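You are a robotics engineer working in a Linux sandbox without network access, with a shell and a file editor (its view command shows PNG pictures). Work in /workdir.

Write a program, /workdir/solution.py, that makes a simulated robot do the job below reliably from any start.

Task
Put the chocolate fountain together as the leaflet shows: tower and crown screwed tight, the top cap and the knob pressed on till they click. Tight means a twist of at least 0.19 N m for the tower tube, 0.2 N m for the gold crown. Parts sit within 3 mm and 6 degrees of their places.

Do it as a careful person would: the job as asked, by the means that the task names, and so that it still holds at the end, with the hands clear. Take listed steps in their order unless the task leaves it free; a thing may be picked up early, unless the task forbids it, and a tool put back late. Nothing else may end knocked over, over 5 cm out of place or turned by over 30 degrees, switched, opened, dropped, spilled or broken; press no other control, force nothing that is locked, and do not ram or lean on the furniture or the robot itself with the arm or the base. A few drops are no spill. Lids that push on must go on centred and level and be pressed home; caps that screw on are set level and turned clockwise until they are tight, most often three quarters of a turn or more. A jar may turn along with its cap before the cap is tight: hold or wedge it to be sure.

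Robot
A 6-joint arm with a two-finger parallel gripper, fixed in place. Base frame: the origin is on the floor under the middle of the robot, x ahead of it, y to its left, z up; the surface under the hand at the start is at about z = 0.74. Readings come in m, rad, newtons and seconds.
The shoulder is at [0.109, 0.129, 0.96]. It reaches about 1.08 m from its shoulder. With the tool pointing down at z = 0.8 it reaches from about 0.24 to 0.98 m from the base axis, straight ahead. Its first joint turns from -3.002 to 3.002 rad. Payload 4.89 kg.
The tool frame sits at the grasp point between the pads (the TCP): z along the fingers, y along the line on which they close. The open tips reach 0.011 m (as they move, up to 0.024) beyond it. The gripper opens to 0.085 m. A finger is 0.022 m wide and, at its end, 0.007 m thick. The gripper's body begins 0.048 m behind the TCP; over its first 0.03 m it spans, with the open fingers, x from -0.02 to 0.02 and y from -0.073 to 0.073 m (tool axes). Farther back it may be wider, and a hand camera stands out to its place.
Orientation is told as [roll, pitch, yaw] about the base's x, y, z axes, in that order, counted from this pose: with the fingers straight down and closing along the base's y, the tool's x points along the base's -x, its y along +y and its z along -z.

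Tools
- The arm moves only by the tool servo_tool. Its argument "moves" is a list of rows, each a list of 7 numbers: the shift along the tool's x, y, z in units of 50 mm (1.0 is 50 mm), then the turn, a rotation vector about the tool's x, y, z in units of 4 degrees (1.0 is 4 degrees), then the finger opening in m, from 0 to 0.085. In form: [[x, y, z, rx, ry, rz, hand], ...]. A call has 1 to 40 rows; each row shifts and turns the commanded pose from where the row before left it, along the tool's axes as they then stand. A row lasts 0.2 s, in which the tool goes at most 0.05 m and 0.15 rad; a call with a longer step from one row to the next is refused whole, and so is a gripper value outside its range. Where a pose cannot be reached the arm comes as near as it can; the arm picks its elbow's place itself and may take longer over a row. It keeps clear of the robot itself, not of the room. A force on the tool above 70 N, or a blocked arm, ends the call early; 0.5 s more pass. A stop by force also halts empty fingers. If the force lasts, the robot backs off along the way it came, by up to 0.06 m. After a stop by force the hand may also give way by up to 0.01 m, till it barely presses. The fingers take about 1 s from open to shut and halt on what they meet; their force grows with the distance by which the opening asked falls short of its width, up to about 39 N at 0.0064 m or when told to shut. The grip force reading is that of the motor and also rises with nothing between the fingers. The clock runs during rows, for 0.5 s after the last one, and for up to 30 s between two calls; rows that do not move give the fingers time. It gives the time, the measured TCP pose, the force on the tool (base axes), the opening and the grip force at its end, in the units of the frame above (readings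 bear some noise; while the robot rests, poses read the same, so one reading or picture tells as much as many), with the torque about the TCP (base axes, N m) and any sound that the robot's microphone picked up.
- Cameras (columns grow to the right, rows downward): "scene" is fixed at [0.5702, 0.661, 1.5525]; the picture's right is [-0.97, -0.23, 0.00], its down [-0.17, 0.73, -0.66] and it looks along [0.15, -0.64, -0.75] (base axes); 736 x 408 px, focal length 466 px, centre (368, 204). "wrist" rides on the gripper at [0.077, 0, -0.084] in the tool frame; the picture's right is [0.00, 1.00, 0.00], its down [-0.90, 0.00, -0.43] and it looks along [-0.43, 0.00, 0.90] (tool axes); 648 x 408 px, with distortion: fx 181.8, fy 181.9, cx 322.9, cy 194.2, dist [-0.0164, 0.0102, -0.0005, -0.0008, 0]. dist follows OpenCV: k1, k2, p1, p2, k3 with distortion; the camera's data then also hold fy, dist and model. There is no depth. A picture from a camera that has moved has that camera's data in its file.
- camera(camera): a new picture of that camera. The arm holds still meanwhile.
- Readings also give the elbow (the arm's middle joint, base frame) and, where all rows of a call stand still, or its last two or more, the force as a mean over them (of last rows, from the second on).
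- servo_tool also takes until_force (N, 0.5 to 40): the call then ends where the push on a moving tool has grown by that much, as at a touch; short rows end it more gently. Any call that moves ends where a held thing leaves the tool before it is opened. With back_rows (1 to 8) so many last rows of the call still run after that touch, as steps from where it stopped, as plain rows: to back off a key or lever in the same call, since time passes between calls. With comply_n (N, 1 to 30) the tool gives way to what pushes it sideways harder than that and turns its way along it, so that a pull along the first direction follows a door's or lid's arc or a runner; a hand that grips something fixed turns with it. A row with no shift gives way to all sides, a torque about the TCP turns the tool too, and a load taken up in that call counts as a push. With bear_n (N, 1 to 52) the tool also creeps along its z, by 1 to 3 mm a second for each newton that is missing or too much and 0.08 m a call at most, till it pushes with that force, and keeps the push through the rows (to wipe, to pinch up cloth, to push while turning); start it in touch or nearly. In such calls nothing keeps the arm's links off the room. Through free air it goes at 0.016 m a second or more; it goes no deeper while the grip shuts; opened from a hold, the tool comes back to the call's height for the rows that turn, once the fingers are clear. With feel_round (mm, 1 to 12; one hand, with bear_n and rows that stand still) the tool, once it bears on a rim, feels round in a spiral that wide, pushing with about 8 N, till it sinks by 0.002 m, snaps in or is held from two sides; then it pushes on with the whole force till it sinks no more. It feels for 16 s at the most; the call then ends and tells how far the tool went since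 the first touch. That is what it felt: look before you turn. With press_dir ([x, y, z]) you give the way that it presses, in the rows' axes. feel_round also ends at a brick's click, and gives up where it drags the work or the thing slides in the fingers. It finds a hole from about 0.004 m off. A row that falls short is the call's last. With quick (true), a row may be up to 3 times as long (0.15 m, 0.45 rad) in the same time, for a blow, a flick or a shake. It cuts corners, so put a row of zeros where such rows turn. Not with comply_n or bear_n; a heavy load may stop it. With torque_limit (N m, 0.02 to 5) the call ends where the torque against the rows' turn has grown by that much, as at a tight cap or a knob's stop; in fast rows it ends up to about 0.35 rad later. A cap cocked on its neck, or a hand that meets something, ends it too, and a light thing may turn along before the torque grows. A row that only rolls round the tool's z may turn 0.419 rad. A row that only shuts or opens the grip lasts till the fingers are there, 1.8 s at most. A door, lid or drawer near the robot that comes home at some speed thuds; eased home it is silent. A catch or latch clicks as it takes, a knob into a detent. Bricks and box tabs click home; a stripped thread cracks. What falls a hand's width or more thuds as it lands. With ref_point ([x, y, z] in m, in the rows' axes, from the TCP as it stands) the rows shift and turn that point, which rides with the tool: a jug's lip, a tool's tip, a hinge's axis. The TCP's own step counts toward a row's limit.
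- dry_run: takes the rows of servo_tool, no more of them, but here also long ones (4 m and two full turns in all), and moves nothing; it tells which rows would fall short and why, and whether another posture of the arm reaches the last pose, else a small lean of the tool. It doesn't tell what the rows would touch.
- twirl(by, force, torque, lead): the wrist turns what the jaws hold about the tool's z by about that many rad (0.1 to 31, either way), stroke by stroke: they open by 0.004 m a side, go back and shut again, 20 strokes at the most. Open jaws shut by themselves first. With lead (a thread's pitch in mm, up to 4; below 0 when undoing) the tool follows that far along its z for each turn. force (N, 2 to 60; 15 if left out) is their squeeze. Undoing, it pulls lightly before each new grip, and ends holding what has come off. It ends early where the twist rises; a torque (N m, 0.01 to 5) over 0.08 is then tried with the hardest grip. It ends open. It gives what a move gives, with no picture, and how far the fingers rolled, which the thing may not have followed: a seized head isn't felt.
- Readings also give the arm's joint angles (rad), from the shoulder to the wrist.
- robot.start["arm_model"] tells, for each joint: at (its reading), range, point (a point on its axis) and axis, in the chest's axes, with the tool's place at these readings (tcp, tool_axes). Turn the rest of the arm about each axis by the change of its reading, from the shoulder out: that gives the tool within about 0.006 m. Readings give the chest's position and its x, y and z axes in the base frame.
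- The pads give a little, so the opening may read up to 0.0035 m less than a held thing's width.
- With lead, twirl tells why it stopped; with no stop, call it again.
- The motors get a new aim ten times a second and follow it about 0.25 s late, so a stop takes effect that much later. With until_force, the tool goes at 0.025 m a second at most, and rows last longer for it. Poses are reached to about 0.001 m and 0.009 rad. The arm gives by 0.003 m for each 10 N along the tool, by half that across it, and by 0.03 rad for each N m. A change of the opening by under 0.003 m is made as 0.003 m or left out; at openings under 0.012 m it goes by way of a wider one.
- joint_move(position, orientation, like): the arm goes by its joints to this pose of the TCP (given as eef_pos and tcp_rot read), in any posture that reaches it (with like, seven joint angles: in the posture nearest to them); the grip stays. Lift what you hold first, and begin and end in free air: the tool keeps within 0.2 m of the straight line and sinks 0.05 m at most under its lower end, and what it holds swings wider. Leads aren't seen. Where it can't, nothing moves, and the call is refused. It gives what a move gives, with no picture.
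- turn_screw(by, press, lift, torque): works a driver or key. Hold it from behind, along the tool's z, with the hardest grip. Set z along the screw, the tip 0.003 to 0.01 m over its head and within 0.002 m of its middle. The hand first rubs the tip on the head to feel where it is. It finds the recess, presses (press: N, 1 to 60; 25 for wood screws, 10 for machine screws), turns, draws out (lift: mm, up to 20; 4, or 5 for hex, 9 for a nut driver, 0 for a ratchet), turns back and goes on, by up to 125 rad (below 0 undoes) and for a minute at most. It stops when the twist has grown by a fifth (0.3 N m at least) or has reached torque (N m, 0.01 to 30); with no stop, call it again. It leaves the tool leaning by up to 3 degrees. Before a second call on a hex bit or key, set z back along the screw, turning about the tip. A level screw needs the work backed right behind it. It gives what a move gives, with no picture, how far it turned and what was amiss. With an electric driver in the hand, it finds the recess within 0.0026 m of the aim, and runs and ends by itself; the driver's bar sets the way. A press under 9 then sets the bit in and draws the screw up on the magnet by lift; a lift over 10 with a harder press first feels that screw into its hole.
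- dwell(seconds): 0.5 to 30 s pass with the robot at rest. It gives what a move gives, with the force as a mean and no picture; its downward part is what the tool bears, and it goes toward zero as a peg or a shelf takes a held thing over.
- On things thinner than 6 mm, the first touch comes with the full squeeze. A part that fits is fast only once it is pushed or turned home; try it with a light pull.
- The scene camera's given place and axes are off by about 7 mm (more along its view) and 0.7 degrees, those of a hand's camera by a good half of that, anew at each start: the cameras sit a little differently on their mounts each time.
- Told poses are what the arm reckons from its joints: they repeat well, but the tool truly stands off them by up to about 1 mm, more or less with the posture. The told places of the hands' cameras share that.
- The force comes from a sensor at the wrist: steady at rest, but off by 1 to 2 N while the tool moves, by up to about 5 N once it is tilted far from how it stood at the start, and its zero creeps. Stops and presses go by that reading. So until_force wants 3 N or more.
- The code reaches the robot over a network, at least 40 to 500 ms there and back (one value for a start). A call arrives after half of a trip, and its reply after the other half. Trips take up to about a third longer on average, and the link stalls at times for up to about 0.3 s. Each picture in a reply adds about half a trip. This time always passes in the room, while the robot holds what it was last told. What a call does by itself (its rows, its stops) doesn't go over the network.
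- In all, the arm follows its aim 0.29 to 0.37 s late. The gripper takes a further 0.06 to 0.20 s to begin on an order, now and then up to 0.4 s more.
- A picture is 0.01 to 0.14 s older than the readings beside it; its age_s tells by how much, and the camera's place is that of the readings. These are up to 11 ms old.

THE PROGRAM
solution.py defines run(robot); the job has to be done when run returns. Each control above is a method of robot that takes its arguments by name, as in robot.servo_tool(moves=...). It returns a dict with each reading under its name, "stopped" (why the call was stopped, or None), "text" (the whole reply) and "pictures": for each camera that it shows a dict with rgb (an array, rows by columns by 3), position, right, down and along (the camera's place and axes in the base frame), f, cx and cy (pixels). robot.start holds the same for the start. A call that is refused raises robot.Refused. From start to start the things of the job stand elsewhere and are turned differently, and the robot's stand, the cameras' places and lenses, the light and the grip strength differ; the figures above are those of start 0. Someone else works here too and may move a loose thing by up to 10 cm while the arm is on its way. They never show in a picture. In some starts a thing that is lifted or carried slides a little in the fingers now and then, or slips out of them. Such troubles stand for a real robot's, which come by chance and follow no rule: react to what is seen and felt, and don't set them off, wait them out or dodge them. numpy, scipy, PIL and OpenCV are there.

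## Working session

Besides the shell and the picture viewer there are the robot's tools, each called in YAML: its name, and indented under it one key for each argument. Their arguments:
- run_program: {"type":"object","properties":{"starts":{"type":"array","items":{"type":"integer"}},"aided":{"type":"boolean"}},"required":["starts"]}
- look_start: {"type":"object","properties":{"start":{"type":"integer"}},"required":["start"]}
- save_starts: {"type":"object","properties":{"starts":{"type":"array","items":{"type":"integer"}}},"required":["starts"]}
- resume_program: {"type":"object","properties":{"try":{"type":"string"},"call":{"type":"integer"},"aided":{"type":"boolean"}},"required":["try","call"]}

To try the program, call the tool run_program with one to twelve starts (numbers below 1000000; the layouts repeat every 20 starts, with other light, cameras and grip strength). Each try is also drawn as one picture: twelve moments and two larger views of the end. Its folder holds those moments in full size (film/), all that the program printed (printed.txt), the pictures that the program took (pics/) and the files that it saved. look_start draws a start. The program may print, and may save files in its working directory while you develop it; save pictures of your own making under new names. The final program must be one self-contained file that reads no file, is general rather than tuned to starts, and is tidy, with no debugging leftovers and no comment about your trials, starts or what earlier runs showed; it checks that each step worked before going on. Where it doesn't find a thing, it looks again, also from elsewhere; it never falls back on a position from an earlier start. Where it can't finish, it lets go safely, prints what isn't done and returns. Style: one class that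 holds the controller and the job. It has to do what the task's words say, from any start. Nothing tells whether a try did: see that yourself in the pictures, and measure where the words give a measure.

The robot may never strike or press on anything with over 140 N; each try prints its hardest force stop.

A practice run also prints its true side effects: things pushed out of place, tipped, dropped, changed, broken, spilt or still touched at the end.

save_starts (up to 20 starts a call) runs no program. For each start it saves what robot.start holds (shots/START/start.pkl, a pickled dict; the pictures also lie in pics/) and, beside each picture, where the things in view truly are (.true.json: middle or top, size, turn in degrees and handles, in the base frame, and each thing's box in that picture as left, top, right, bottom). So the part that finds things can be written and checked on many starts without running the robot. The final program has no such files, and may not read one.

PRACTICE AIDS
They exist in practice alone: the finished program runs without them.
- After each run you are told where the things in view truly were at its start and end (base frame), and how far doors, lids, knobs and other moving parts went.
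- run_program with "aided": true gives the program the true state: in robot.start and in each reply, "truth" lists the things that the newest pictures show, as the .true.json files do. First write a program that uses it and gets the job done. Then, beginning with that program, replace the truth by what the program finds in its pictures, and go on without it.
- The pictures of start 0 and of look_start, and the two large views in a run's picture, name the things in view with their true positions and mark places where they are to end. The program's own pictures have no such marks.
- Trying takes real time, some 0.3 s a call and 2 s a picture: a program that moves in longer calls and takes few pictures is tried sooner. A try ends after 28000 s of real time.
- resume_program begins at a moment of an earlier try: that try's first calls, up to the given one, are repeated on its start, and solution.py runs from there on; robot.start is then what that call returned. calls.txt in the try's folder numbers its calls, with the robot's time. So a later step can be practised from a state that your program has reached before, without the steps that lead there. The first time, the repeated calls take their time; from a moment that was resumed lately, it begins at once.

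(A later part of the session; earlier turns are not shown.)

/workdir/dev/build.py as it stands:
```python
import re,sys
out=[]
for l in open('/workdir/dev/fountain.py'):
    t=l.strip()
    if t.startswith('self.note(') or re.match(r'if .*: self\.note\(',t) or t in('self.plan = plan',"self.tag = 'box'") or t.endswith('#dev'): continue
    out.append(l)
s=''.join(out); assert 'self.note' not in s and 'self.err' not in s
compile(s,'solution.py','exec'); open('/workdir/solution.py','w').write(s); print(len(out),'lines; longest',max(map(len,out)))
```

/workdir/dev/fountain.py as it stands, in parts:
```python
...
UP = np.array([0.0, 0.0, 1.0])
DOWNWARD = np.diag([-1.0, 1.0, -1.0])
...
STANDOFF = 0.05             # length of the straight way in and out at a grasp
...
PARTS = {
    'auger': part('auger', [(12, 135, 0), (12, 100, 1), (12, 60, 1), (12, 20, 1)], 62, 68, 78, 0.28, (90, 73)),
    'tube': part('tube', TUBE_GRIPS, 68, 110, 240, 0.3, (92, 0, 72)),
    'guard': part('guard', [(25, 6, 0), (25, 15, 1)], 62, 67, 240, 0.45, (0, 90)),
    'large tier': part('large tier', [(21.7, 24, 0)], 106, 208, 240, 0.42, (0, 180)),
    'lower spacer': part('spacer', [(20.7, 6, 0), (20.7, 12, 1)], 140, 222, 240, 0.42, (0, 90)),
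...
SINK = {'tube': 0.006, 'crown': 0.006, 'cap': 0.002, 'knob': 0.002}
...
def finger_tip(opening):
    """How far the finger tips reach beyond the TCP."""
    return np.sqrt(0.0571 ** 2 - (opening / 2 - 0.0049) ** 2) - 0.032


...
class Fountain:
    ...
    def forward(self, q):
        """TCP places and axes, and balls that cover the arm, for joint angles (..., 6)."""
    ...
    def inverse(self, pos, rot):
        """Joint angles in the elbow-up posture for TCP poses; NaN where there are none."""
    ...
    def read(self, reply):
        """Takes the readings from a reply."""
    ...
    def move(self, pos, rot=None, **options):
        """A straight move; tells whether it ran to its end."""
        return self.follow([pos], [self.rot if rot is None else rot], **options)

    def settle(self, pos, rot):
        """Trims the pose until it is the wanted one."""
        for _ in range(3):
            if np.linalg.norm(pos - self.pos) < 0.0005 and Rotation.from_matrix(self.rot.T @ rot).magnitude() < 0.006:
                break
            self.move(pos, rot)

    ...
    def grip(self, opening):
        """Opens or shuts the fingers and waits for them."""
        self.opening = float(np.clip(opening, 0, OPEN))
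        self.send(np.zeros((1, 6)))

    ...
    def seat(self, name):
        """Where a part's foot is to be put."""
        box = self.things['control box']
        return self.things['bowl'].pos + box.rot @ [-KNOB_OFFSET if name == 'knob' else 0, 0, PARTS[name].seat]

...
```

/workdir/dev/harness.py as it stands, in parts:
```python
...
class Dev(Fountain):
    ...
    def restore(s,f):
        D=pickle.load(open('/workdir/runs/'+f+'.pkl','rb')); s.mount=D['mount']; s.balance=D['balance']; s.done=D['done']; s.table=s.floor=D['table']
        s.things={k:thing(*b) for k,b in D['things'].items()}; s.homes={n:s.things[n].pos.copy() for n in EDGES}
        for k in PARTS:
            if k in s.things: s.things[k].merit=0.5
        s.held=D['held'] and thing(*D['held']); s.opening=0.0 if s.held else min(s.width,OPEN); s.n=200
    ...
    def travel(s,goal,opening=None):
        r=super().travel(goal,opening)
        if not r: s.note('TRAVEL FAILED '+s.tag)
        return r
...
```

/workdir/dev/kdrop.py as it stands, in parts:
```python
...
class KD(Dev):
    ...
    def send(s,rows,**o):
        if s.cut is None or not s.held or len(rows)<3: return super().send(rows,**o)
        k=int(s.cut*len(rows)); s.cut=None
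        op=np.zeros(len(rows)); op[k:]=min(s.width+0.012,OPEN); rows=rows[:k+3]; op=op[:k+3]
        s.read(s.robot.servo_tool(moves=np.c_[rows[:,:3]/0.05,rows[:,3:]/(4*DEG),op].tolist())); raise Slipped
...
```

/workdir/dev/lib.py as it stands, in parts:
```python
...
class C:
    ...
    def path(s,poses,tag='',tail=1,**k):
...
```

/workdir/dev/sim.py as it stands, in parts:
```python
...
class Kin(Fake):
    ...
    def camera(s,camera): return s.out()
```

```bash
cd /workdir && cat > dev/tcheck.py <<'E'
from harness import *
def check(robot,f,name,label):
    F=Dev(robot); F.restore(f)
    radius,low,_=PARTS[name].grips[0]
    pos=F.seat(name)-SINK[name]*UP+(low+finger_tip(2*radius))*UP
    q=F.inverse(pos+STANDOFF*UP,DOWNWARD); q[5]=0
    F.travel(q,2*radius+0.016); rot=F.forward(q).rot
    F.move(pos,rot,until_force=5); F.settle(pos,rot); F.send(np.zeros((2,6))); zero=F.torque[2]; F.grip(0)
    out=[]
    for k in range(14):
        T=[t for t in robot.camera(camera='wrist').get('truth',[]) if t['name']==label]
        out.append((round(F.torque[2]-zero,2),T and {k:v for k,v in T[0].items() if 'turn' in k or 'yaw' in k}))
        if F.torque[2]-zero>0.4: break
        F.send(np.array([[0,0,0,0,0,0.012]]))
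    print(name,[(float(a),b and list(b.values())) for a,b in out])
E
cat > solution.py <<'E'
import sys; sys.path.insert(0,'/workdir/dev')
from tcheck import *
def run(robot):
    check(robot,'053_start240/v023','tube','tower tube')
E
```

```text
(no output)
```

resume_program:
  try: "053_start240"
  call: 101
  aided: true

```text
start 240: the program ran to its end; ended at 283 s after 35 calls; force stops 0; side effects: fo tower is still touched; picture: runs/058_start240/film.png
truly, at the start (base frame, m): fountain base middle [0.774, -0.048, 0.789], turned -90.0 degrees; auger middle [0.85, 0.145, 0.837], turned -86.0 degrees; pierced guard ring middle [0.778, 0.14, 0.761], turned -86.0 degrees; large fountain tier middle [0.852, 0.307, 0.764], turned -27.0 degrees; black spacer middle [0.704, 0.125, 0.759], turned -111.0 degrees; middle fountain tier middle [0.853, -0.378, 0.764], turned 61.0 degrees; black spacer middle [0.689, -0.178, 0.757], turned 92.0 degrees; small fountain tier middle [0.711, 0.251, 0.765], turned -86.0 degrees; tower tube middle [0.902, -0.195, 0.765], turned 56.0 degrees; gold crown middle [0.778, -0.214, 0.761], turned -90.0 degrees; white top cap middle [0.743, -0.334, 0.761], turned -4.0 degrees; red knob middle [0.716, -0.403, 0.749], turned -166.0 degrees; blue tier board middle [0.785, 0.216, 0.751], turned -86.0 degrees
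truly, at the end (base frame, m): fountain base middle [0.774, -0.048, 0.789], turned -90.0 degrees; auger middle [0.803, -0.048, 0.891], turned -91.0 degrees; pierced guard ring middle [0.778, 0.14, 0.761], turned -86.0 degrees; large fountain tier middle [0.852, 0.307, 0.764], turned -27.0 degrees; black spacer middle [0.704, 0.125, 0.759], turned -111.0 degrees; middle fountain tier middle [0.853, -0.378, 0.764], turned 61.0 degrees; black spacer middle [0.689, -0.178, 0.757], turned 92.0 degrees; small fountain tier middle [0.711, 0.251, 0.765], turned -86.0 degrees; tower tube middle [0.803, -0.048, 0.888], turned 159.0 degrees; gold crown middle [0.778, -0.214, 0.761], turned -90.0 degrees; white top cap middle [0.743, -0.334, 0.761], turned -4.0 degrees; red knob middle [0.716, -0.403, 0.749], turned -166.0 degrees; fountain leaflet middle [1.086, -0.033, 0.873], turned -92.0 degrees; blue peg board middle [0.79, -0.276, 0.752], turned -90.0 degrees; blue tier board middle [0.785, 0.216, 0.751], turned -86.0 degrees
tube [(0.0, [168.0]), (0.27, [167.0]), (0.28, [167.0]), (0.29, [166.0]), (0.32, [165.0]), (0.32, [165.0]), (0.32, [164.0]), (0.34, [163.0]), (0.34, [163.0]), (0.34, [162.0]), (0.34, [161.0]), (0.35, [161.0]), (0.33, [160.0]), (0.35, [160.0])]
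```

```bash
cd /workdir && cat > solution.py <<'E'
import sys; sys.path.insert(0,'/workdir/dev')
from tcheck import *
def run(robot):
    check(robot,'053_start240/v058','crown','gold crown')
E
```

```text
(no output)
```

resume_program:
  try: "053_start240"
  call: 289
  aided: true

```text
start 240: the program ran to its end; ended at 685 s after 35 calls; force stops 0; side effects: fo crown is still touched; picture: runs/059_start240/film.png
truly, at the start (base frame, m): fountain base middle [0.774, -0.048, 0.789], turned -90.0 degrees; auger middle [0.85, 0.145, 0.837], turned -86.0 degrees; pierced guard ring middle [0.778, 0.14, 0.761], turned -86.0 degrees; large fountain tier middle [0.852, 0.307, 0.764], turned -27.0 degrees; black spacer middle [0.704, 0.125, 0.759], turned -111.0 degrees; middle fountain tier middle [0.853, -0.378, 0.764], turned 61.0 degrees; black spacer middle [0.689, -0.178, 0.757], turned 92.0 degrees; small fountain tier middle [0.711, 0.251, 0.765], turned -86.0 degrees; tower tube middle [0.902, -0.195, 0.765], turned 56.0 degrees; gold crown middle [0.778, -0.214, 0.761], turned -90.0 degrees; white top cap middle [0.743, -0.334, 0.761], turned -4.0 degrees; red knob middle [0.716, -0.403, 0.749], turned -166.0 degrees; blue tier board middle [0.785, 0.216, 0.751], turned -86.0 degrees
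truly, at the end (base frame, m): fountain base middle [0.774, -0.048, 0.789], turned -90.0 degrees; auger middle [0.803, -0.048, 0.891], turned -91.0 degrees; large fountain tier middle [0.804, -0.048, 0.863], turned -59.0 degrees; middle fountain tier middle [0.803, -0.048, 0.905], turned 80.0 degrees; small fountain tier middle [0.803, -0.048, 0.947], turned -112.0 degrees; tower tube middle [0.803, -0.048, 0.888], turned 165.0 degrees; gold crown middle [0.803, -0.048, 0.977], turned 93.0 degrees; white top cap middle [0.743, -0.334, 0.761], turned -4.0 degrees; red knob middle [0.716, -0.403, 0.749], turned -166.0 degrees; fountain leaflet middle [1.086, -0.033, 0.873], turned -92.0 degrees; blue peg board middle [0.79, -0.276, 0.752], turned -90.0 degrees; blue tier board middle [0.785, 0.216, 0.751], turned -86.0 degrees
crown [(-0.05, [95.0]), (0.19, [95.0]), (0.23, [95.0]), (0.21, [94.0]), (0.21, [94.0]), (0.18, [94.0]), (0.17, [94.0]), (0.17, [94.0]), (0.14, [94.0]), (0.14, [94.0]), (0.12, [94.0]), (0.16, [94.0]), (0.17, [94.0]), (0.13, [94.0])]
```

```bash
cd /workdir && grep -n "twists\|screwed" runs/053_start240/log.txt; sed -n 280,292p runs/053_start240/calls.txt; python3 - <<'E'
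s=open('dev/tcheck.py').read()
s=s[:s.index('    out=[]')]+'''    for k in range(14):
        T={t['name']:t for c in ('wrist','scene') for t in robot.camera(camera=c).get('truth',[])}
        a=lambda n:[v for k,v in T.get(n,{}).items() if 'turn' in k or 'yaw' in k]
        print('q6 %.1f tw %.2f w %.4f z %.4f'%(F.joints[5]/DEG,F.torque[2]-zero,F.width,F.pos[2]),F.force,F.reply['gripper_force'],a(label),a('tower tube'))
        if F.torque[2]-zero>0.4: break
        F.send(np.array([[0,0,0,0,0,0.012 if k<4 else 0.035]]))
'''
open('dev/tcheck.py','w').write(s)
E
```

```text
14: 238 twists [0.07 0.1  0.13 0.15 0.18 0.19 0.23 0.24 0.3 ]
15: 241 screwed True by 5.7
58: 640 twists [0.16 0.19 0.22 0.25 0.3 ]
59: 643 screwed True by 6.0
280 631.3 s servo_tool
281 633.4 s servo_tool
282 634.6 s servo_tool
283 635.9 s servo_tool
284 637.1 s servo_tool
285 638.3 s servo_tool
286 639.5 s servo_tool
287 641.0 s servo_tool
288 642.8 s servo_tool
289 645.0 s servo_tool
290 645.5 s camera
291 649.8 s servo_tool
292 650.3 s camera
```

resume_program:
  try: "053_start240"
  call: 289
  aided: true

```text
start 240: the program ran to its end; ended at 692 s after 49 calls; force stops 0; side effects: fo crown is still touched; picture: runs/060_start240/film.png
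truly, at the start (base frame, m): fountain base middle [0.774, -0.048, 0.789], turned -90.0 degrees; auger middle [0.85, 0.145, 0.837], turned -86.0 degrees; pierced guard ring middle [0.778, 0.14, 0.761], turned -86.0 degrees; large fountain tier middle [0.852, 0.307, 0.764], turned -27.0 degrees; black spacer middle [0.704, 0.125, 0.759], turned -111.0 degrees; middle fountain tier middle [0.853, -0.378, 0.764], turned 61.0 degrees; black spacer middle [0.689, -0.178, 0.757], turned 92.0 degrees; small fountain tier middle [0.711, 0.251, 0.765], turned -86.0 degrees; tower tube middle [0.902, -0.195, 0.765], turned 56.0 degrees; gold crown middle [0.778, -0.214, 0.761], turned -90.0 degrees; white top cap middle [0.743, -0.334, 0.761], turned -4.0 degrees; red knob middle [0.716, -0.403, 0.749], turned -166.0 degrees; blue tier board middle [0.785, 0.216, 0.751], turned -86.0 degrees
truly, at the end (base frame, m): fountain base middle [0.774, -0.048, 0.789], turned -90.0 degrees; auger middle [0.803, -0.048, 0.891], turned -91.0 degrees; large fountain tier middle [0.804, -0.048, 0.863], turned -67.0 degrees; middle fountain tier middle [0.803, -0.048, 0.905], turned 72.0 degrees; small fountain tier middle [0.803, -0.048, 0.947], turned -120.0 degrees; tower tube middle [0.803, -0.048, 0.888], turned 157.0 degrees; gold crown middle [0.803, -0.048, 0.977], turned 84.0 degrees; white top cap middle [0.743, -0.334, 0.761], turned -4.0 degrees; red knob middle [0.716, -0.403, 0.749], turned -166.0 degrees; fountain leaflet middle [1.086, -0.033, 0.873], turned -92.0 degrees; blue peg board middle [0.79, -0.276, 0.752], turned -90.0 degrees; blue tier board middle [0.785, 0.216, 0.751], turned -86.0 degrees
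q6 -0.3 tw -0.02 w 0.0515 z 0.9968 [-0.9  0.1  0.9] 28.5 [95.0] [165.0]
q6 -0.2 tw 0.21 w 0.0515 z 0.9968 [-1.5 -0.2  0.9] 28.3 [95.0] [165.0]
q6 0.4 tw 0.26 w 0.0515 z 0.9968 [-0.5 -0.1  1.2] 28.2 [94.0] [165.0]
q6 1.1 tw 0.22 w 0.0515 z 0.9968 [0.6 2.3 1.3] 28.5 [94.0] [165.0]
q6 2.0 tw 0.20 w 0.0515 z 0.9967 [0.7 1.4 0.8] 28.3 [94.0] [165.0]
q6 4.3 tw 0.17 w 0.0513 z 0.9967 [-0.4  0.4  1.2] 27.5 [94.0] [165.0]
q6 6.2 tw 0.11 w 0.0513 z 0.9967 [-0.7  0.5  0.2] 26.8 [94.0] [165.0]
q6 8.4 tw 0.14 w 0.0508 z 0.9968 [-0.8  2.3  0.1] 25.7 [94.0] [165.0]
q6 10.4 tw 0.08 w 0.0504 z 0.9968 [-1.7  0.8  0.8] 25.0 [94.0] [165.0]
q6 12.0 tw 0.29 w 0.0499 z 0.9968 [-0.2  3.   0.7] 24.5 [93.0] [165.0]
q6 13.8 tw 0.32 w 0.0499 z 0.9968 [0.5 2.3 0.7] 24.7 [92.0] [163.0]
q6 16.1 tw 0.34 w 0.0499 z 0.9968 [-0.7 -0.3  0.2] 24.9 [89.0] [162.0]
q6 17.7 tw 0.32 w 0.0499 z 0.9968 [1.2 2.4 0.4] 24.8 [88.0] [160.0]
q6 19.9 tw 0.32 w 0.0499 z 0.9967 [0.  0.6 0.7] 25.2 [86.0] [158.0]
```

```bash
cd /workdir && python3 dev/build.py && grep -n "SKIM" solution.py && sed -n '/def carries/,/def route/p' solution.py && grep -n "note\|#dev\|open(\|pickle\|truth" solution.py
```

```text
1871 lines; longest 120
29:SKIM = 0.018                # the knob's way runs along the table's edge, so it is lifted no more than this
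1353:        return ways[best] * (SKIM if name == 'knob' and not best else STANDOFF)
    def carries(self, start, goal):
        """Chains of postures that keep a held part low and go round the bowl, or up beside it to the tower."""
        if not self.held or self.held.kind in PEGS:
            return []
        ends, axis, offset = self.forward([start, goal]), self.things['bowl'].pos, middle(self.held)
        first, last = ends.pos + ends.rot @ offset - axis
        begin, end = complex(*first[:2]), complex(*last[:2])
        beside, vias, chains = SHAPES['bowl'].radius + self.held.shape.radius + 0.02, [], []
        if min(abs(begin), abs(end)) > 0.02:
            shares = np.arange(1, 10) / 10
            line, arc = begin + (end - begin) * shares, begin * (end / begin) ** shares
            choices = product((0, 0.01, 0.025, 0.05, 0.08), (0, 0.01, 0.02, 0.05, 0.1), (0, 0.04))
            for rise, out, bow in sorted(choices, key=lambda choice: np.dot(choice, (2, 1, 1))):
                track = arc if bow else line
                spots = np.exp(1j * np.angle(track)) * np.maximum(beside + out, np.abs(track))
                heights = np.maximum(first[2] + rise, last[2] * ramp(np.abs(track - end), 0.17, 0.07))
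                vias.append(np.c_[spots.real, spots.imag, heights])
        elif abs(begin) > beside:
            for rise, out, swing in product((0.02, 0.05, 0.09), (0, 0.03), (0, 0.5, -0.5)):
                spot = about('z', swing) @ unit(first * [1, 1, 0]) * (beside + out)
                vias.append(spot + np.outer([first[2] + rise, last[2] + 0.025], UP))
        for via in vias:
            rot = self.forward(np.linspace(start, goal, len(via) + 2)[1:-1]).rot
            chains.append(np.vstack([start, self.inverse(axis + via - rot @ offset, rot), goal]))
        return [chain for chain in chains if np.isfinite(chain).all()]

    def route(self, start, goal, balls):
1635:        """Opens the fingers and draws back; a held part is noted where it is left."""
1803:        """Looks from the side whether a part is on, and as low as it should be; notes where it seems to be."""
```

run_program:
  starts: [312,313,314,315,316,317,318,319,320,321,322,323]

```text
start 312: the program ran to its end; ended at 607 s after 342 calls; force stops 0; side effects: none; picture: runs/061_start312/film.png
truly, at the start (base frame, m): fountain base middle [0.743, -0.086, 0.789], turned -92.0 degrees; auger middle [0.849, 0.093, 0.837], turned -85.0 degrees; pierced guard ring middle [0.778, 0.087, 0.761], turned -85.0 degrees; large fountain tier middle [0.854, 0.299, 0.762], turned 107.0 degrees; black spacer middle [0.706, 0.121, 0.759], turned 87.0 degrees; middle fountain tier middle [0.838, -0.365, 0.765], turned -91.0 degrees; black spacer middle [0.669, -0.428, 0.755], turned 43.0 degrees; small fountain tier middle [0.708, 0.221, 0.765], turned -47.0 degrees; tower tube middle [0.852, -0.263, 0.834], turned -91.0 degrees; gold crown middle [0.916, -0.242, 0.758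], turned -12.0 degrees; white top cap middle [0.731, -0.327, 0.761], turned -91.0 degrees; red knob middle [0.864, -0.452, 0.749], turned -1.0 degrees
truly, at the end (base frame, m): fountain base middle [0.743, -0.085, 0.789], turned -92.0 degrees; pierced guard ring middle [0.773, -0.087, 0.815], turned -103.0 degrees; large fountain tier middle [0.773, -0.086, 0.863], turned 74.0 degrees; middle fountain tier middle [0.772, -0.086, 0.905], turned -79.0 degrees; small fountain tier middle [0.772, -0.086, 0.947], turned -72.0 degrees; gold crown middle [0.772, -0.086, 0.977], turned 165.0 degrees; white top cap middle [0.772, -0.086, 0.997], turned -71.0 degrees; red knob middle [0.645, -0.083, 0.78], turned 35.0 degrees; blue tier board middle [0.784, 0.163, 0.751], turned -85.0 degrees

start 313: the program ran to its end; ended at 799 s after 416 calls; force stops 0; side effects: none; picture: runs/061_start313/film.png
truly, at the start (base frame, m): fountain base middle [0.422, -0.693, 0.789], turned -137.0 degrees; auger middle [0.574, -0.629, 0.837], turned -135.0 degrees; pierced guard ring middle [0.539, -0.532, 0.761], turned 107.0 degrees; large fountain tier middle [0.716, -0.496, 0.763], turned -168.0 degrees; black spacer middle [0.451, -0.511, 0.759], turned 152.0 degrees; middle fountain tier middle [0.254, -0.968, 0.764], turned 172.0 degrees; black spacer middle [0.248, -0.722, 0.757], turned -111.0 degrees; small fountain tier middle [0.55, -0.375, 0.762], turned 135.0 degrees; tower tube middle [0.344, -0.858, 0.834], turned -135.0 degrees; gold crown middle [0.293, -0.807, 0.761], turned -135.0 degrees; white top cap middle [0.197, -0.826, 0.761], turned 48.0 degrees; red knob middle [0.125, -0.846, 0.757], turned 53.0 degrees; blue tier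 board middle [0.584, -0.533, 0.751], turned -135.0 degrees
truly, at the end (base frame, m): fountain base middle [0.418, -0.689, 0.789], turned -147.0 degrees; pierced guard ring middle [0.435, -0.714, 0.815], turned 70.0 degrees; large fountain tier middle [0.435, -0.714, 0.863], turned 158.0 degrees; middle fountain tier middle [0.435, -0.715, 0.905], turned 178.0 degrees; small fountain tier middle [0.434, -0.714, 0.947], turned 100.0 degrees; gold crown middle [0.434, -0.714, 0.977], turned -132.0 degrees; white top cap middle [0.434, -0.714, 0.997], turned 62.0 degrees; red knob middle [0.364, -0.607, 0.78], turned 71.0 degrees; blue peg board middle [0.258, -0.86, 0.752], turned -135.0 degrees; fountain leaflet middle [0.6, -0.935, 0.873], turned -143.0 degrees
The crown slipped out of the fingers.

start 314: the program ran to its end; ended at 615 s after 339 calls; force stops 0; side effects: none; picture: runs/061_start314/film.png
truly, at the start (base frame, m): fountain base middle [0.491, -0.639, 0.789], turned -132.0 degrees; auger middle [0.676, -0.541, 0.837], turned -134.0 degrees; pierced guard ring middle [0.612, -0.505, 0.761], turned 35.0 degrees; large fountain tier middle [0.76, -0.454, 0.765], turned -56.0 degrees; black spacer middle [0.549, -0.393, 0.756], turned -115.0 degrees; middle fountain tier middle [0.288, -0.924, 0.763], turned -8.0 degrees; black spacer middle [0.291, -0.663, 0.756], turned -117.0 degrees; small fountain tier middle [0.679, -0.321, 0.765], turned 172.0 degrees; tower tube middle [0.24, -0.712, 0.765], turned 152.0 degrees; gold crown middle [0.37, -0.74, 0.761], turned -137.0 degrees; white top cap middle [0.331, -0.797, 0.761], turned -172.0 degrees; red knob middle [0.257, -0.806, 0.757], turned -50.0 degrees
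truly, at the end (base frame, m): fountain base middle [0.491, -0.639, 0.789], turned -132.0 degrees; large fountain tier middle [0.514, -0.659, 0.863], turned -85.0 degrees; middle fountain tier middle [0.514, -0.659, 0.905], turned 8.0 degrees; small fountain tier middle [0.514, -0.658, 0.947], turned 144.0 degrees; gold crown middle [0.514, -0.658, 0.977], turned 45.0 degrees; white top cap middle [0.514, -0.658, 0.997], turned -154.0 degrees; red knob middle [0.418, -0.573, 0.78], turned -39.0 degrees; blue peg board middle [0.333, -0.791, 0.752], turned -137.0 degrees

start 315: the program ran to its end; ended at 671 s after 338 calls; force stops 0; side effects: none; picture: runs/061_start315/film.png
truly, at the start (base frame, m): fountain base middle [0.46, -0.656, 0.789], turned -134.0 degrees; auger middle [0.631, -0.592, 0.837], turned -130.0 degrees; pierced guard ring middle [0.576, -0.545, 0.761], turned -130.0 degrees; large fountain tier middle [0.696, -0.496, 0.765], turned -130.0 degrees; black spacer middle [0.51, -0.447, 0.758], turned 58.0 degrees; middle fountain tier middle [0.256, -0.955, 0.763], turned 118.0 degrees; black spacer middle [0.302, -0.702, 0.759], turned 7.0 degrees; small fountain tier middle [0.58, -0.359, 0.764], turned 100.0 degrees; tower tube middle [0.421, -0.857, 0.765], turned -116.0 degrees; gold crown middle [0.328, -0.772, 0.761], turned -135.0 degrees; white top cap middle [0.144, -0.837, 0.754], turned -123.0 degrees; red knob middle [0.342, -0.872, 0.757], turned -81.0 degrees; blue tier board middle [0.634, -0.496, 0.751], turned -130.0 degrees
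truly, at the end (base frame, m): fountain base middle [0.46, -0.656, 0.789], turned -134.0 degrees; large fountain tier middle [0.481, -0.677, 0.863], turned -141.0 degrees; middle fountain tier middle [0.481, -0.677, 0.905], turned 139.0 degrees; small fountain tier middle [0.481, -0.676, 0.947], turned 76.0 degrees; gold crown middle [0.481, -0.677, 0.977], turned 51.0 degrees; white top cap middle [0.481, -0.677, 0.997], turned -98.0 degrees; red knob middle [0.39, -0.588, 0.78], turned -73.0 degrees; blue peg board middle [0.292, -0.824, 0.752], turned -135.0 degrees; blue tier board middle [0.634, -0.496, 0.751], turned -130.0 degrees

start 316: the program ran to its end; ended at 607 s after 331 calls; force stops 0; side effects: none; picture: runs/061_start316/film.png
truly, at the start (base frame, m): fountain base middle [0.742, -0.24, 0.789], turned -90.0 degrees; auger middle [0.85, -0.089, 0.837], turned -90.0 degrees; pierced guard ring middle [0.715, -0.07, 0.761], turned 20.0 degrees; large fountain tier middle [0.838, 0.026, 0.765], turned -90.0 degrees; black spacer middle [0.921, -0.105, 0.756], turned 150.0 degrees; middle fountain tier middle [0.845, -0.579, 0.765], turned 108.0 degrees; black spacer middle [0.667, -0.446, 0.756], turned 59.0 degrees; small fountain tier middle [0.665, 0.029, 0.764], turned 66.0 degrees; tower tube middle [0.699, -0.386, 0.764], turned 109.0 degrees; gold crown middle [0.778, -0.414, 0.761], turned -90.0 degrees; white top cap middle [0.726, -0.502, 0.761], turned -82.0 degrees; red knob middle [0.749, -0.53, 0.757], turned 158.0 degrees; blue tier board middle [0.79, -0.014, 0.751], turned -90.0 degrees
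truly, at the end (base frame, m): fountain base middle [0.742, -0.24, 0.789], turned -90.0 degrees; auger middle [0.772, -0.24, 0.891], turned -92.0 degrees; large fountain tier middle [0.772, -0.24, 0.863], turned -116.0 degrees; middle fountain tier middle [0.772, -0.239, 0.905], turned 133.0 degrees; small fountain tier middle [0.772, -0.24, 0.947], turned 48.0 degrees; gold crown middle [0.772, -0.24, 0.977], turned 95.0 degrees; white top cap middle [0.772, -0.24, 0.997], turned -77.0 degrees; red knob middle [0.644, -0.24, 0.78], turned 173.0 degrees; blue tier board middle [0.79, -0.014, 0.751], turned -90.0 degrees; blue peg board middle [0.79, -0.476, 0.752], turned -90.0 degrees

start 317: the program ran to its end; ended at 768 s after 363 calls; force stops 0; side effects: none; picture: runs/061_start317/film.png
truly, at the start (base frame, m): fountain base middle [0.433, -0.57, 0.789], turned -136.0 degrees; auger middle [0.6, -0.512, 0.837], turned -140.0 degrees; pierced guard ring middle [0.554, -0.457, 0.761], turned -140.0 degrees; large fountain tier middle [0.681, -0.429, 0.765], turned -140.0 degrees; black spacer middle [0.522, -0.395, 0.759], turned -140.0 degrees; middle fountain tier middle [0.208, -0.823, 0.764], turned 134.0 degrees; black spacer middle [0.206, -0.694, 0.759], turned 19.0 degrees; small fountain tier middle [0.614, -0.248, 0.762], turned 50.0 degrees; tower tube middle [0.422, -0.758, 0.764], turned -82.0 degrees; gold crown middle [0.328, -0.701, 0.761], turned -135.0 degrees; white top cap middle [0.354, -0.8, 0.761], turned -47.0 degrees; red knob middle [0.26, -0.894, 0.749], turned 129.0 degrees
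truly, at the end (base frame, m): fountain base middle [0.433, -0.57, 0.789], turned -136.0 degrees; large fountain tier middle [0.455, -0.591, 0.863], turned -159.0 degrees; middle fountain tier middle [0.455, -0.591, 0.905], turned 153.0 degrees; small fountain tier middle [0.454, -0.592, 0.947], turned 21.0 degrees; gold crown middle [0.454, -0.591, 0.977], turned 52.0 degrees; white top cap middle [0.454, -0.591, 0.997], turned -33.0 degrees; red knob middle [0.365, -0.499, 0.78], turned 174.0 degrees; blue tier board middle [0.619, -0.418, 0.751], turned -140.0 degrees
The tube slipped out of the fingers.

start 318: the program ran to its end; ended at 640 s after 329 calls; force stops 0; side effects: none; picture: runs/061_start318/film.png
truly, at the start (base frame, m): fountain base middle [0.401, -0.535, 0.789], turned -134.0 degrees; auger middle [0.595, -0.476, 0.837], turned -137.0 degrees; pierced guard ring middle [0.546, -0.423, 0.761], turned -137.0 degrees; large fountain tier middle [0.671, -0.389, 0.765], turned -137.0 degrees; black spacer middle [0.511, -0.323, 0.759], turned -121.0 degrees; middle fountain tier middle [0.247, -0.831, 0.764], turned 46.0 degrees; black spacer middle [0.245, -0.618, 0.759], turned -135.0 degrees; small fountain tier middle [0.6, -0.282, 0.765], turned 137.0 degrees; tower tube middle [0.426, -0.75, 0.76], turned -15.0 degrees; gold crown middle [0.293, -0.666, 0.761], turned -135.0 degrees; white top cap middle [0.165, -0.755, 0.761], turned 136.0 degrees; red knob middle [0.127, -0.703, 0.757], turned 154.0 degrees; blue peg board middle [0.257, -0.718, 0.752], turned -135.0 degrees
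truly, at the end (base frame, m): fountain base middle [0.401, -0.535, 0.789], turned -134.0 degrees; auger middle [0.422, -0.556, 0.891], turned -134.0 degrees; pierced guard ring middle [0.421, -0.556, 0.815], turned -152.0 degrees; large fountain tier middle [0.423, -0.555, 0.863], turned -169.0 degrees; middle fountain tier middle [0.422, -0.556, 0.905], turned 59.0 degrees; small fountain tier middle [0.422, -0.556, 0.947], turned 106.0 degrees; gold crown middle [0.422, -0.556, 0.977], turned 51.0 degrees; white top cap middle [0.422, -0.556, 0.997], turned 159.0 degrees; red knob middle [0.33, -0.467, 0.78], turned 170.0 degrees; blue peg board middle [0.257, -0.718, 0.752], turned -135.0 degrees

start 319: the program ran to its end; ended at 660 s after 338 calls; force stops 0; side effects: none; picture: runs/061_start319/film.png
truly, at the start (base frame, m): fountain base middle [0.52, -0.646, 0.789], turned -133.0 degrees; auger middle [0.692, -0.59, 0.837], turned -134.0 degrees; pierced guard ring middle [0.64, -0.54, 0.761], turned -134.0 degrees; large fountain tier middle [0.805, -0.473, 0.765], turned 122.0 degrees; black spacer middle [0.555, -0.454, 0.756], turned 154.0 degrees; middle fountain tier middle [0.354, -0.909, 0.765], turned 22.0 degrees; black spacer middle [0.36, -0.697, 0.759], turned 59.0 degrees; small fountain tier middle [0.661, -0.346, 0.763], turned 80.0 degrees; tower tube middle [0.504, -0.833, 0.764], turned -32.0 degrees; gold crown middle [0.399, -0.773, 0.761], turned -135.0 degrees; white top cap middle [0.306, -0.799, 0.761], turned -45.0 degrees; red knob middle [0.252, -0.81, 0.757], turned -48.0 degrees
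truly, at the end (base frame, m): fountain base middle [0.52, -0.646, 0.789], turned -133.0 degrees; large fountain tier middle [0.543, -0.666, 0.863], turned 98.0 degrees; middle fountain tier middle [0.542, -0.666, 0.905], turned 35.0 degrees; small fountain tier middle [0.542, -0.666, 0.947], turned 57.0 degrees; gold crown middle [0.542, -0.666, 0.977], turned 45.0 degrees; white top cap middle [0.542, -0.666, 0.997], turned -36.0 degrees; red knob middle [0.449, -0.578, 0.78], turned -31.0 degrees; blue peg board middle [0.364, -0.826, 0.752], turned -135.0 degrees

start 320: the program ran to its end; ended at 658 s after 352 calls; force stops 0; side effects: none; picture: runs/061_start320/film.png
truly, at the start (base frame, m): fountain base middle [0.774, -0.048, 0.789], turned -90.0 degrees; auger middle [0.85, 0.145, 0.837], turned -86.0 degrees; pierced guard ring middle [0.778, 0.14, 0.761], turned -86.0 degrees; large fountain tier middle [0.851, 0.307, 0.764], turned -27.0 degrees; black spacer middle [0.704, 0.126, 0.759], turned -111.0 degrees; middle fountain tier middle [0.853, -0.378, 0.764], turned 61.0 degrees; black spacer middle [0.689, -0.178, 0.757], turned 92.0 degrees; small fountain tier middle [0.711, 0.251, 0.765], turned -86.0 degrees; tower tube middle [0.902, -0.195, 0.765], turned 56.0 degrees; gold crown middle [0.778, -0.214, 0.761], turned -90.0 degrees; white top cap middle [0.743, -0.334, 0.761], turned -4.0 degrees; red knob middle [0.716, -0.403, 0.749], turned -166.0 degrees
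truly, at the end (base frame, m): fountain base middle [0.774, -0.048, 0.789], turned -90.0 degrees; pierced guard ring middle [0.803, -0.049, 0.815], turned -101.0 degrees; large fountain tier middle [0.804, -0.048, 0.863], turned -59.0 degrees; middle fountain tier middle [0.804, -0.049, 0.905], turned 82.0 degrees; small fountain tier middle [0.803, -0.048, 0.947], turned -114.0 degrees; gold crown middle [0.803, -0.048, 0.977], turned 97.0 degrees; white top cap middle [0.803, -0.048, 0.997], turned 19.0 degrees; red knob middle [0.675, -0.047, 0.78], turned -128.0 degrees; blue tier board middle [0.785, 0.216, 0.751], turned -86.0 degrees; fountain leaflet middle [1.086, -0.033, 0.873], turned -92.0 degrees

start 321: the program ran to its end; ended at 710 s after 333 calls; force stops 0; side effects: none; picture: runs/061_start321/film.png
truly, at the start (base frame, m): fountain base middle [0.37, -0.643, 0.789], turned -131.0 degrees; auger middle [0.55, -0.589, 0.837], turned -139.0 degrees; pierced guard ring middle [0.506, -0.547, 0.761], turned -68.0 degrees; large fountain tier middle [0.726, -0.502, 0.762], turned -55.0 degrees; black spacer middle [0.578, -0.437, 0.759], turned -70.0 degrees; middle fountain tier middle [0.228, -0.887, 0.765], turned -135.0 degrees; black spacer middle [0.212, -0.688, 0.758], turned 49.0 degrees; small fountain tier middle [0.551, -0.334, 0.762], turned -167.0 degrees; tower tube middle [0.308, -0.823, 0.834], turned -135.0 degrees; gold crown middle [0.258, -0.772, 0.761], turned -135.0 degrees; white top cap middle [0.167, -0.819, 0.761], turned 149.0 degrees; red knob middle [0.09, -0.863, 0.749], turned 136.0 degrees
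truly, at the end (base frame, m): fountain base middle [0.37, -0.643, 0.789], turned -131.0 degrees; pierced guard ring middle [0.393, -0.663, 0.815], turned -77.0 degrees; large fountain tier middle [0.392, -0.663, 0.863], turned -83.0 degrees; middle fountain tier middle [0.392, -0.662, 0.905], turned -117.0 degrees; small fountain tier middle [0.392, -0.663, 0.947], turned 166.0 degrees; gold crown middle [0.392, -0.662, 0.977], turned 49.0 degrees; white top cap middle [0.392, -0.662, 0.997], turned 169.0 degrees; red knob middle [0.295, -0.579, 0.78], turned -167.0 degrees; blue tier board middle [0.568, -0.495, 0.751], turned -139.0 degrees

start 322: the program ran to its end; ended at 661 s after 331 calls; force stops 0; side effects: none; picture: runs/061_start322/film.png
truly, at the start (base frame, m): fountain base middle [0.75, -0.256, 0.789], turned -87.0 degrees; auger middle [0.86, -0.055, 0.837], turned -77.0 degrees; pierced guard ring middle [0.79, -0.072, 0.761], turned -77.0 degrees; large fountain tier middle [0.839, 0.102, 0.764], turned 29.0 degrees; black spacer middle [0.686, -0.063, 0.759], turned -160.0 degrees; middle fountain tier middle [0.843, -0.507, 0.765], turned -91.0 degrees; black spacer middle [0.682, -0.406, 0.758], turned 177.0 degrees; small fountain tier middle [0.685, 0.064, 0.765], turned 151.0 degrees; tower tube middle [0.899, -0.378, 0.765], turned 89.0 degrees; gold crown middle [0.785, -0.404, 0.761], turned -91.0 degrees; white top cap middle [0.736, -0.47, 0.761], turned -91.0 degrees; red knob middle [0.744, -0.598, 0.749], turned -179.0 degrees; blue tier board middle [0.785, 0.004, 0.751], turned -77.0 degrees
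truly, at the end (base frame, m): fountain base middle [0.75, -0.256, 0.789], turned -87.0 degrees; large fountain tier middle [0.78, -0.254, 0.863], turned -14.0 degrees; middle fountain tier middle [0.779, -0.255, 0.905], turned -82.0 degrees; small fountain tier middle [0.779, -0.255, 0.947], turned 123.0 degrees; gold crown middle [0.78, -0.254, 0.977], turned 90.0 degrees; white top cap middle [0.78, -0.254, 0.997], turned -80.0 degrees; red knob middle [0.652, -0.262, 0.78], turned -153.0 degrees; blue peg board middle [0.796, -0.466, 0.752], turned -91.0 degrees; blue tier board middle [0.785, 0.004, 0.751], turned -77.0 degrees

start 323: the program ran to its end; ended at 657 s after 337 calls; force stops 0; side effects: none; picture: runs/061_start323/film.png
truly, at the start (base frame, m): fountain base middle [0.722, -0.205, 0.789], turned -95.0 degrees; auger middle [0.792, -0.032, 0.837], turned -83.0 degrees; pierced guard ring middle [0.721, -0.04, 0.761], turned -83.0 degrees; large fountain tier middle [0.788, 0.098, 0.765], turned 109.0 degrees; black spacer middle [0.859, -0.05, 0.756], turned 14.0 degrees; middle fountain tier middle [0.788, -0.466, 0.765], turned -90.0 degrees; black spacer middle [0.859, -0.366, 0.757], turned 170.0 degrees; small fountain tier middle [0.631, 0.067, 0.765], turned 152.0 degrees; tower tube middle [0.8, -0.364, 0.834], turned -90.0 degrees; gold crown middle [0.728, -0.364, 0.761], turned -90.0 degrees; white top cap middle [0.657, -0.439, 0.761], turned -78.0 degrees; red knob middle [0.75, -0.554, 0.749], turned -56.0 degrees; blue tier board middle [0.724, 0.036, 0.751], turned -83.0 degrees
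truly, at the end (base frame, m): fountain base middle [0.722, -0.205, 0.789], turned -95.0 degrees; large fountain tier middle [0.751, -0.208, 0.863], turned 83.0 degrees; middle fountain tier middle [0.752, -0.208, 0.905], turned -73.0 degrees; small fountain tier middle [0.752, -0.208, 0.947], turned 131.0 degrees; gold crown middle [0.751, -0.207, 0.977], turned 93.0 degrees; white top cap middle [0.751, -0.207, 0.997], turned -60.0 degrees; red knob middle [0.624, -0.197, 0.78], turned -23.0 degrees; blue tier board middle [0.724, 0.036, 0.751], turned -83.0 degrees; fountain leaflet middle [1.004, -0.251, 0.873], turned -87.0 degrees
```

View /workdir/runs/061_start313/film.png

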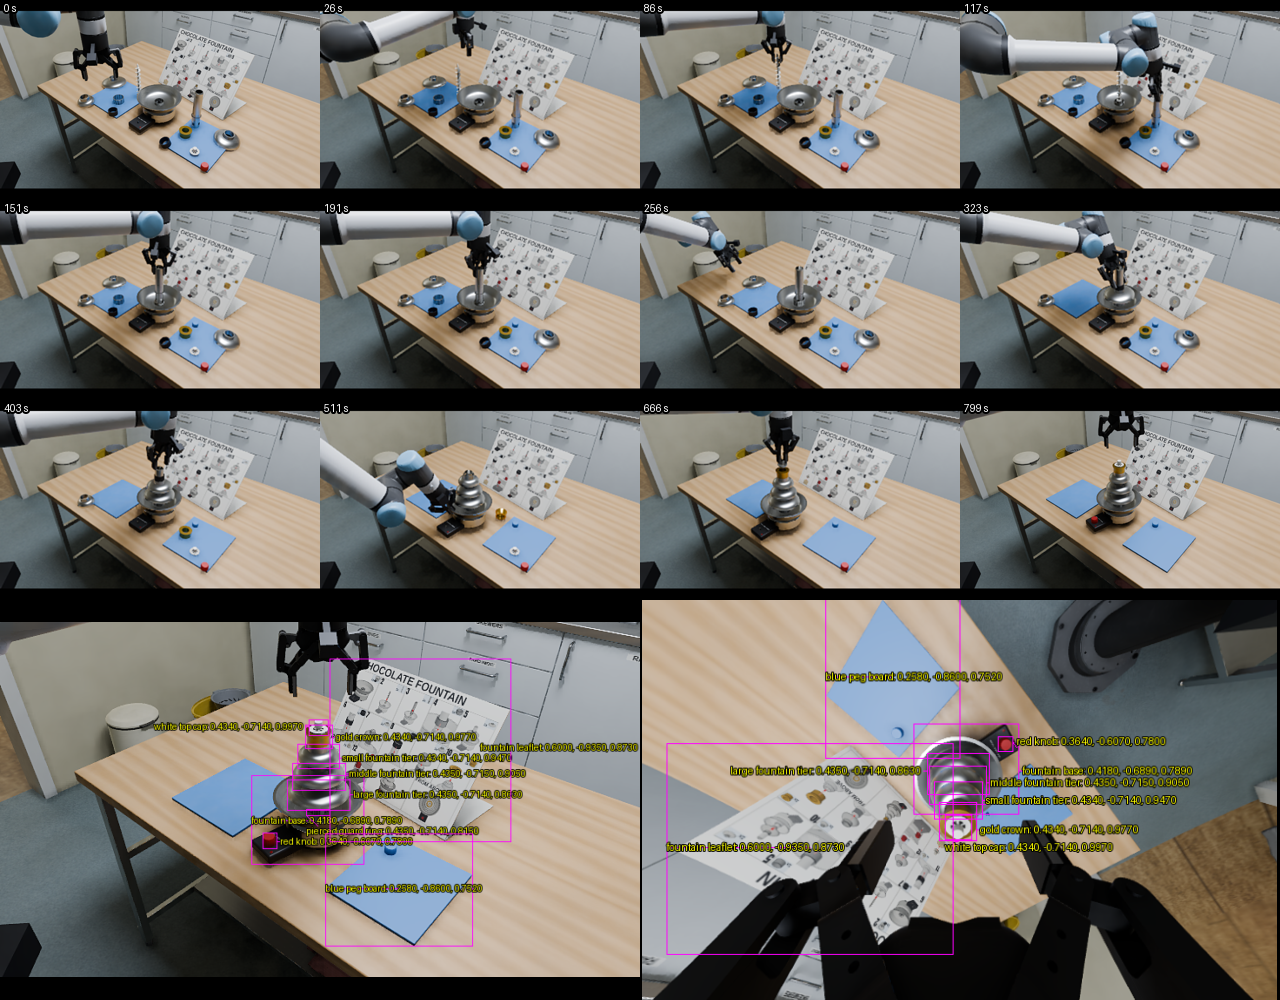

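```bash
cd /workdir && cp solution.py dev/solution_v9.py && cp dev/fountain.py dev/fountain_v9.py && awk '{printf "%s:%s%s ",$1,$2,($4=="camera"?"c":"")}' runs/061_start313/calls.txt | cut -c2300-; echo; ls runs/061_start313/pics | grep png | tr '\n' ' ' | cut -c700-
```

```text
:451.1 242:452.9 243:453.9 244:454.9 245:455.8 246:458.0 247:460.8 248:462.4 249:465.3 250:466.7 251:466.8c 252:469.1 253:469.2c 254:473.0 255:473.1c 256:475.4 257:475.6c 258:485.1 259:485.2c 260:488.3 261:488.4c 262:493.5 263:493.6c 264:500.4 265:502.1 266:504.9 267:506.2 268:508.4 269:510.8 270:512.9 271:515.1 272:516.7 273:521.1 274:521.2c 275:524.1 276:524.2c 277:529.3 278:529.5c 279:534.7 280:534.8c 281:536.1 282:537.8 283:539.8 284:542.6 285:547.2 286:547.3c 287:551.0 288:551.1c 289:554.4 290:554.5c 291:559.3 292:559.4c 293:564.0 294:564.9 295:567.0 296:568.8 297:570.4 298:576.2 299:579.0 300:580.0 301:581.1 302:583.3 303:587.3 304:590.8 305:594.2 306:595.3 307:599.3 308:600.2 309:601.2 310:602.4 311:604.4 312:607.9 313:611.5 314:614.6 315:616.4 316:620.3 317:621.3 318:622.5 319:624.5 320:628.8 321:632.4 322:634.5 323:635.4 324:636.4 325:637.3 326:638.7 327:640.3 328:642.0 329:642.1c 330:645.2 331:645.4c 332:647.5 333:647.6c 334:651.4 335:651.5c 336:652.7 337:654.5 338:655.5 339:656.4 340:657.4 341:658.7 342:661.5 343:665.9 344:666.0c 345:668.0 346:670.2 347:671.6 348:673.1 349:674.7 350:674.8c 351:677.8 352:678.0c 353:680.0 354:680.1c 355:682.6 356:682.8c 357:684.4 358:684.5c 359:688.4 360:688.5c 361:689.7 362:691.5 363:692.4 364:694.0 365:695.5 366:699.1 367:699.2c 368:700.3 369:701.2 370:702.2 371:704.1 372:705.2 373:706.2 374:707.3 375:708.3 376:709.3 377:711.0 378:712.8 379:714.1 380:715.6 381:717.8 382:717.9c 383:724.5 384:724.6c 385:728.0 386:728.1c 387:733.3 388:733.4c 389:737.7 390:739.4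 391:742.2 392:743.5 393:746.3 394:749.0 395:751.8 396:753.3 397:758.9 398:759.0c 399:762.4 400:762.5c 401:767.6 402:767.8c 403:774.2 404:777.0 405:778.3 406:779.9 407:781.7 408:783.2 409:786.9 410:787.0c 411:790.3 412:790.4c 413:795.6 414:795.7c 415:798.3 416:798.4c 

 251_wrist.png 253_wrist.png 255_wrist.png 262_wrist.png 269_wrist.png 271_wrist.png 273_wrist.png 275_wrist.png 287_wrist.png 289_wrist.png 291_wrist.png 293_wrist.png 296_wrist.png 298_wrist.png 300_wrist.png 312_wrist.png 314_wrist.png 316_wrist.png 318_wrist.png 325_wrist.png 327_wrist.png 329_wrist.png 331_wrist.png 371_wrist.png 373_wrist.png 375_wrist.png 377_wrist.png 387_wrist.png 393_wrist.png 395_wrist.png 397_wrist.png 399_wrist.png 401_wrist.png 403_wrist.png 410_wrist.png 426_wrist.png 428_wrist.png 430_wrist.png 432_wrist.png 443_wrist.png 445_wrist.png 447_wrist.png 456_wrist.png 458_wrist.png 460_wrist.png 462_wrist.png 
```

```bash
cd /workdir && python3 - <<'E'
import cv2,glob,numpy as np
ids=[275,287,289,291,293,296,298,300,312,314,316,318,325,327,329,331,371,373,375,377,387,393,395,397,399]
ims=[]
for i in ids:
    im=cv2.resize(cv2.imread(f'runs/061_start313/pics/{i:03d}_wrist.png'),(324,204),interpolation=cv2.INTER_AREA)
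    cv2.putText(im,str(i),(4,16),0,0.55,(0,255,255),2); ims.append(im)
cv2.imwrite('/tmp/m.png',np.vstack([np.hstack(ims[r*5:r*5+5]) for r in range(5)]))
E
ls runs/061_start313/pics | grep png | wc -l; grep -c camera runs/061_start313/calls.txt; grep camera runs/061_start313/calls.txt | awk '{print $1}' | tail -48 | tr '\n' ' '
```

```text
96
94
207 215 217 219 221 227 234 236 238 240 251 253 255 257 259 261 263 274 276 278 280 286 288 290 292 329 331 333 335 344 350 352 354 356 358 360 367 382 384 386 388 398 400 402 410 412 414 416 
```

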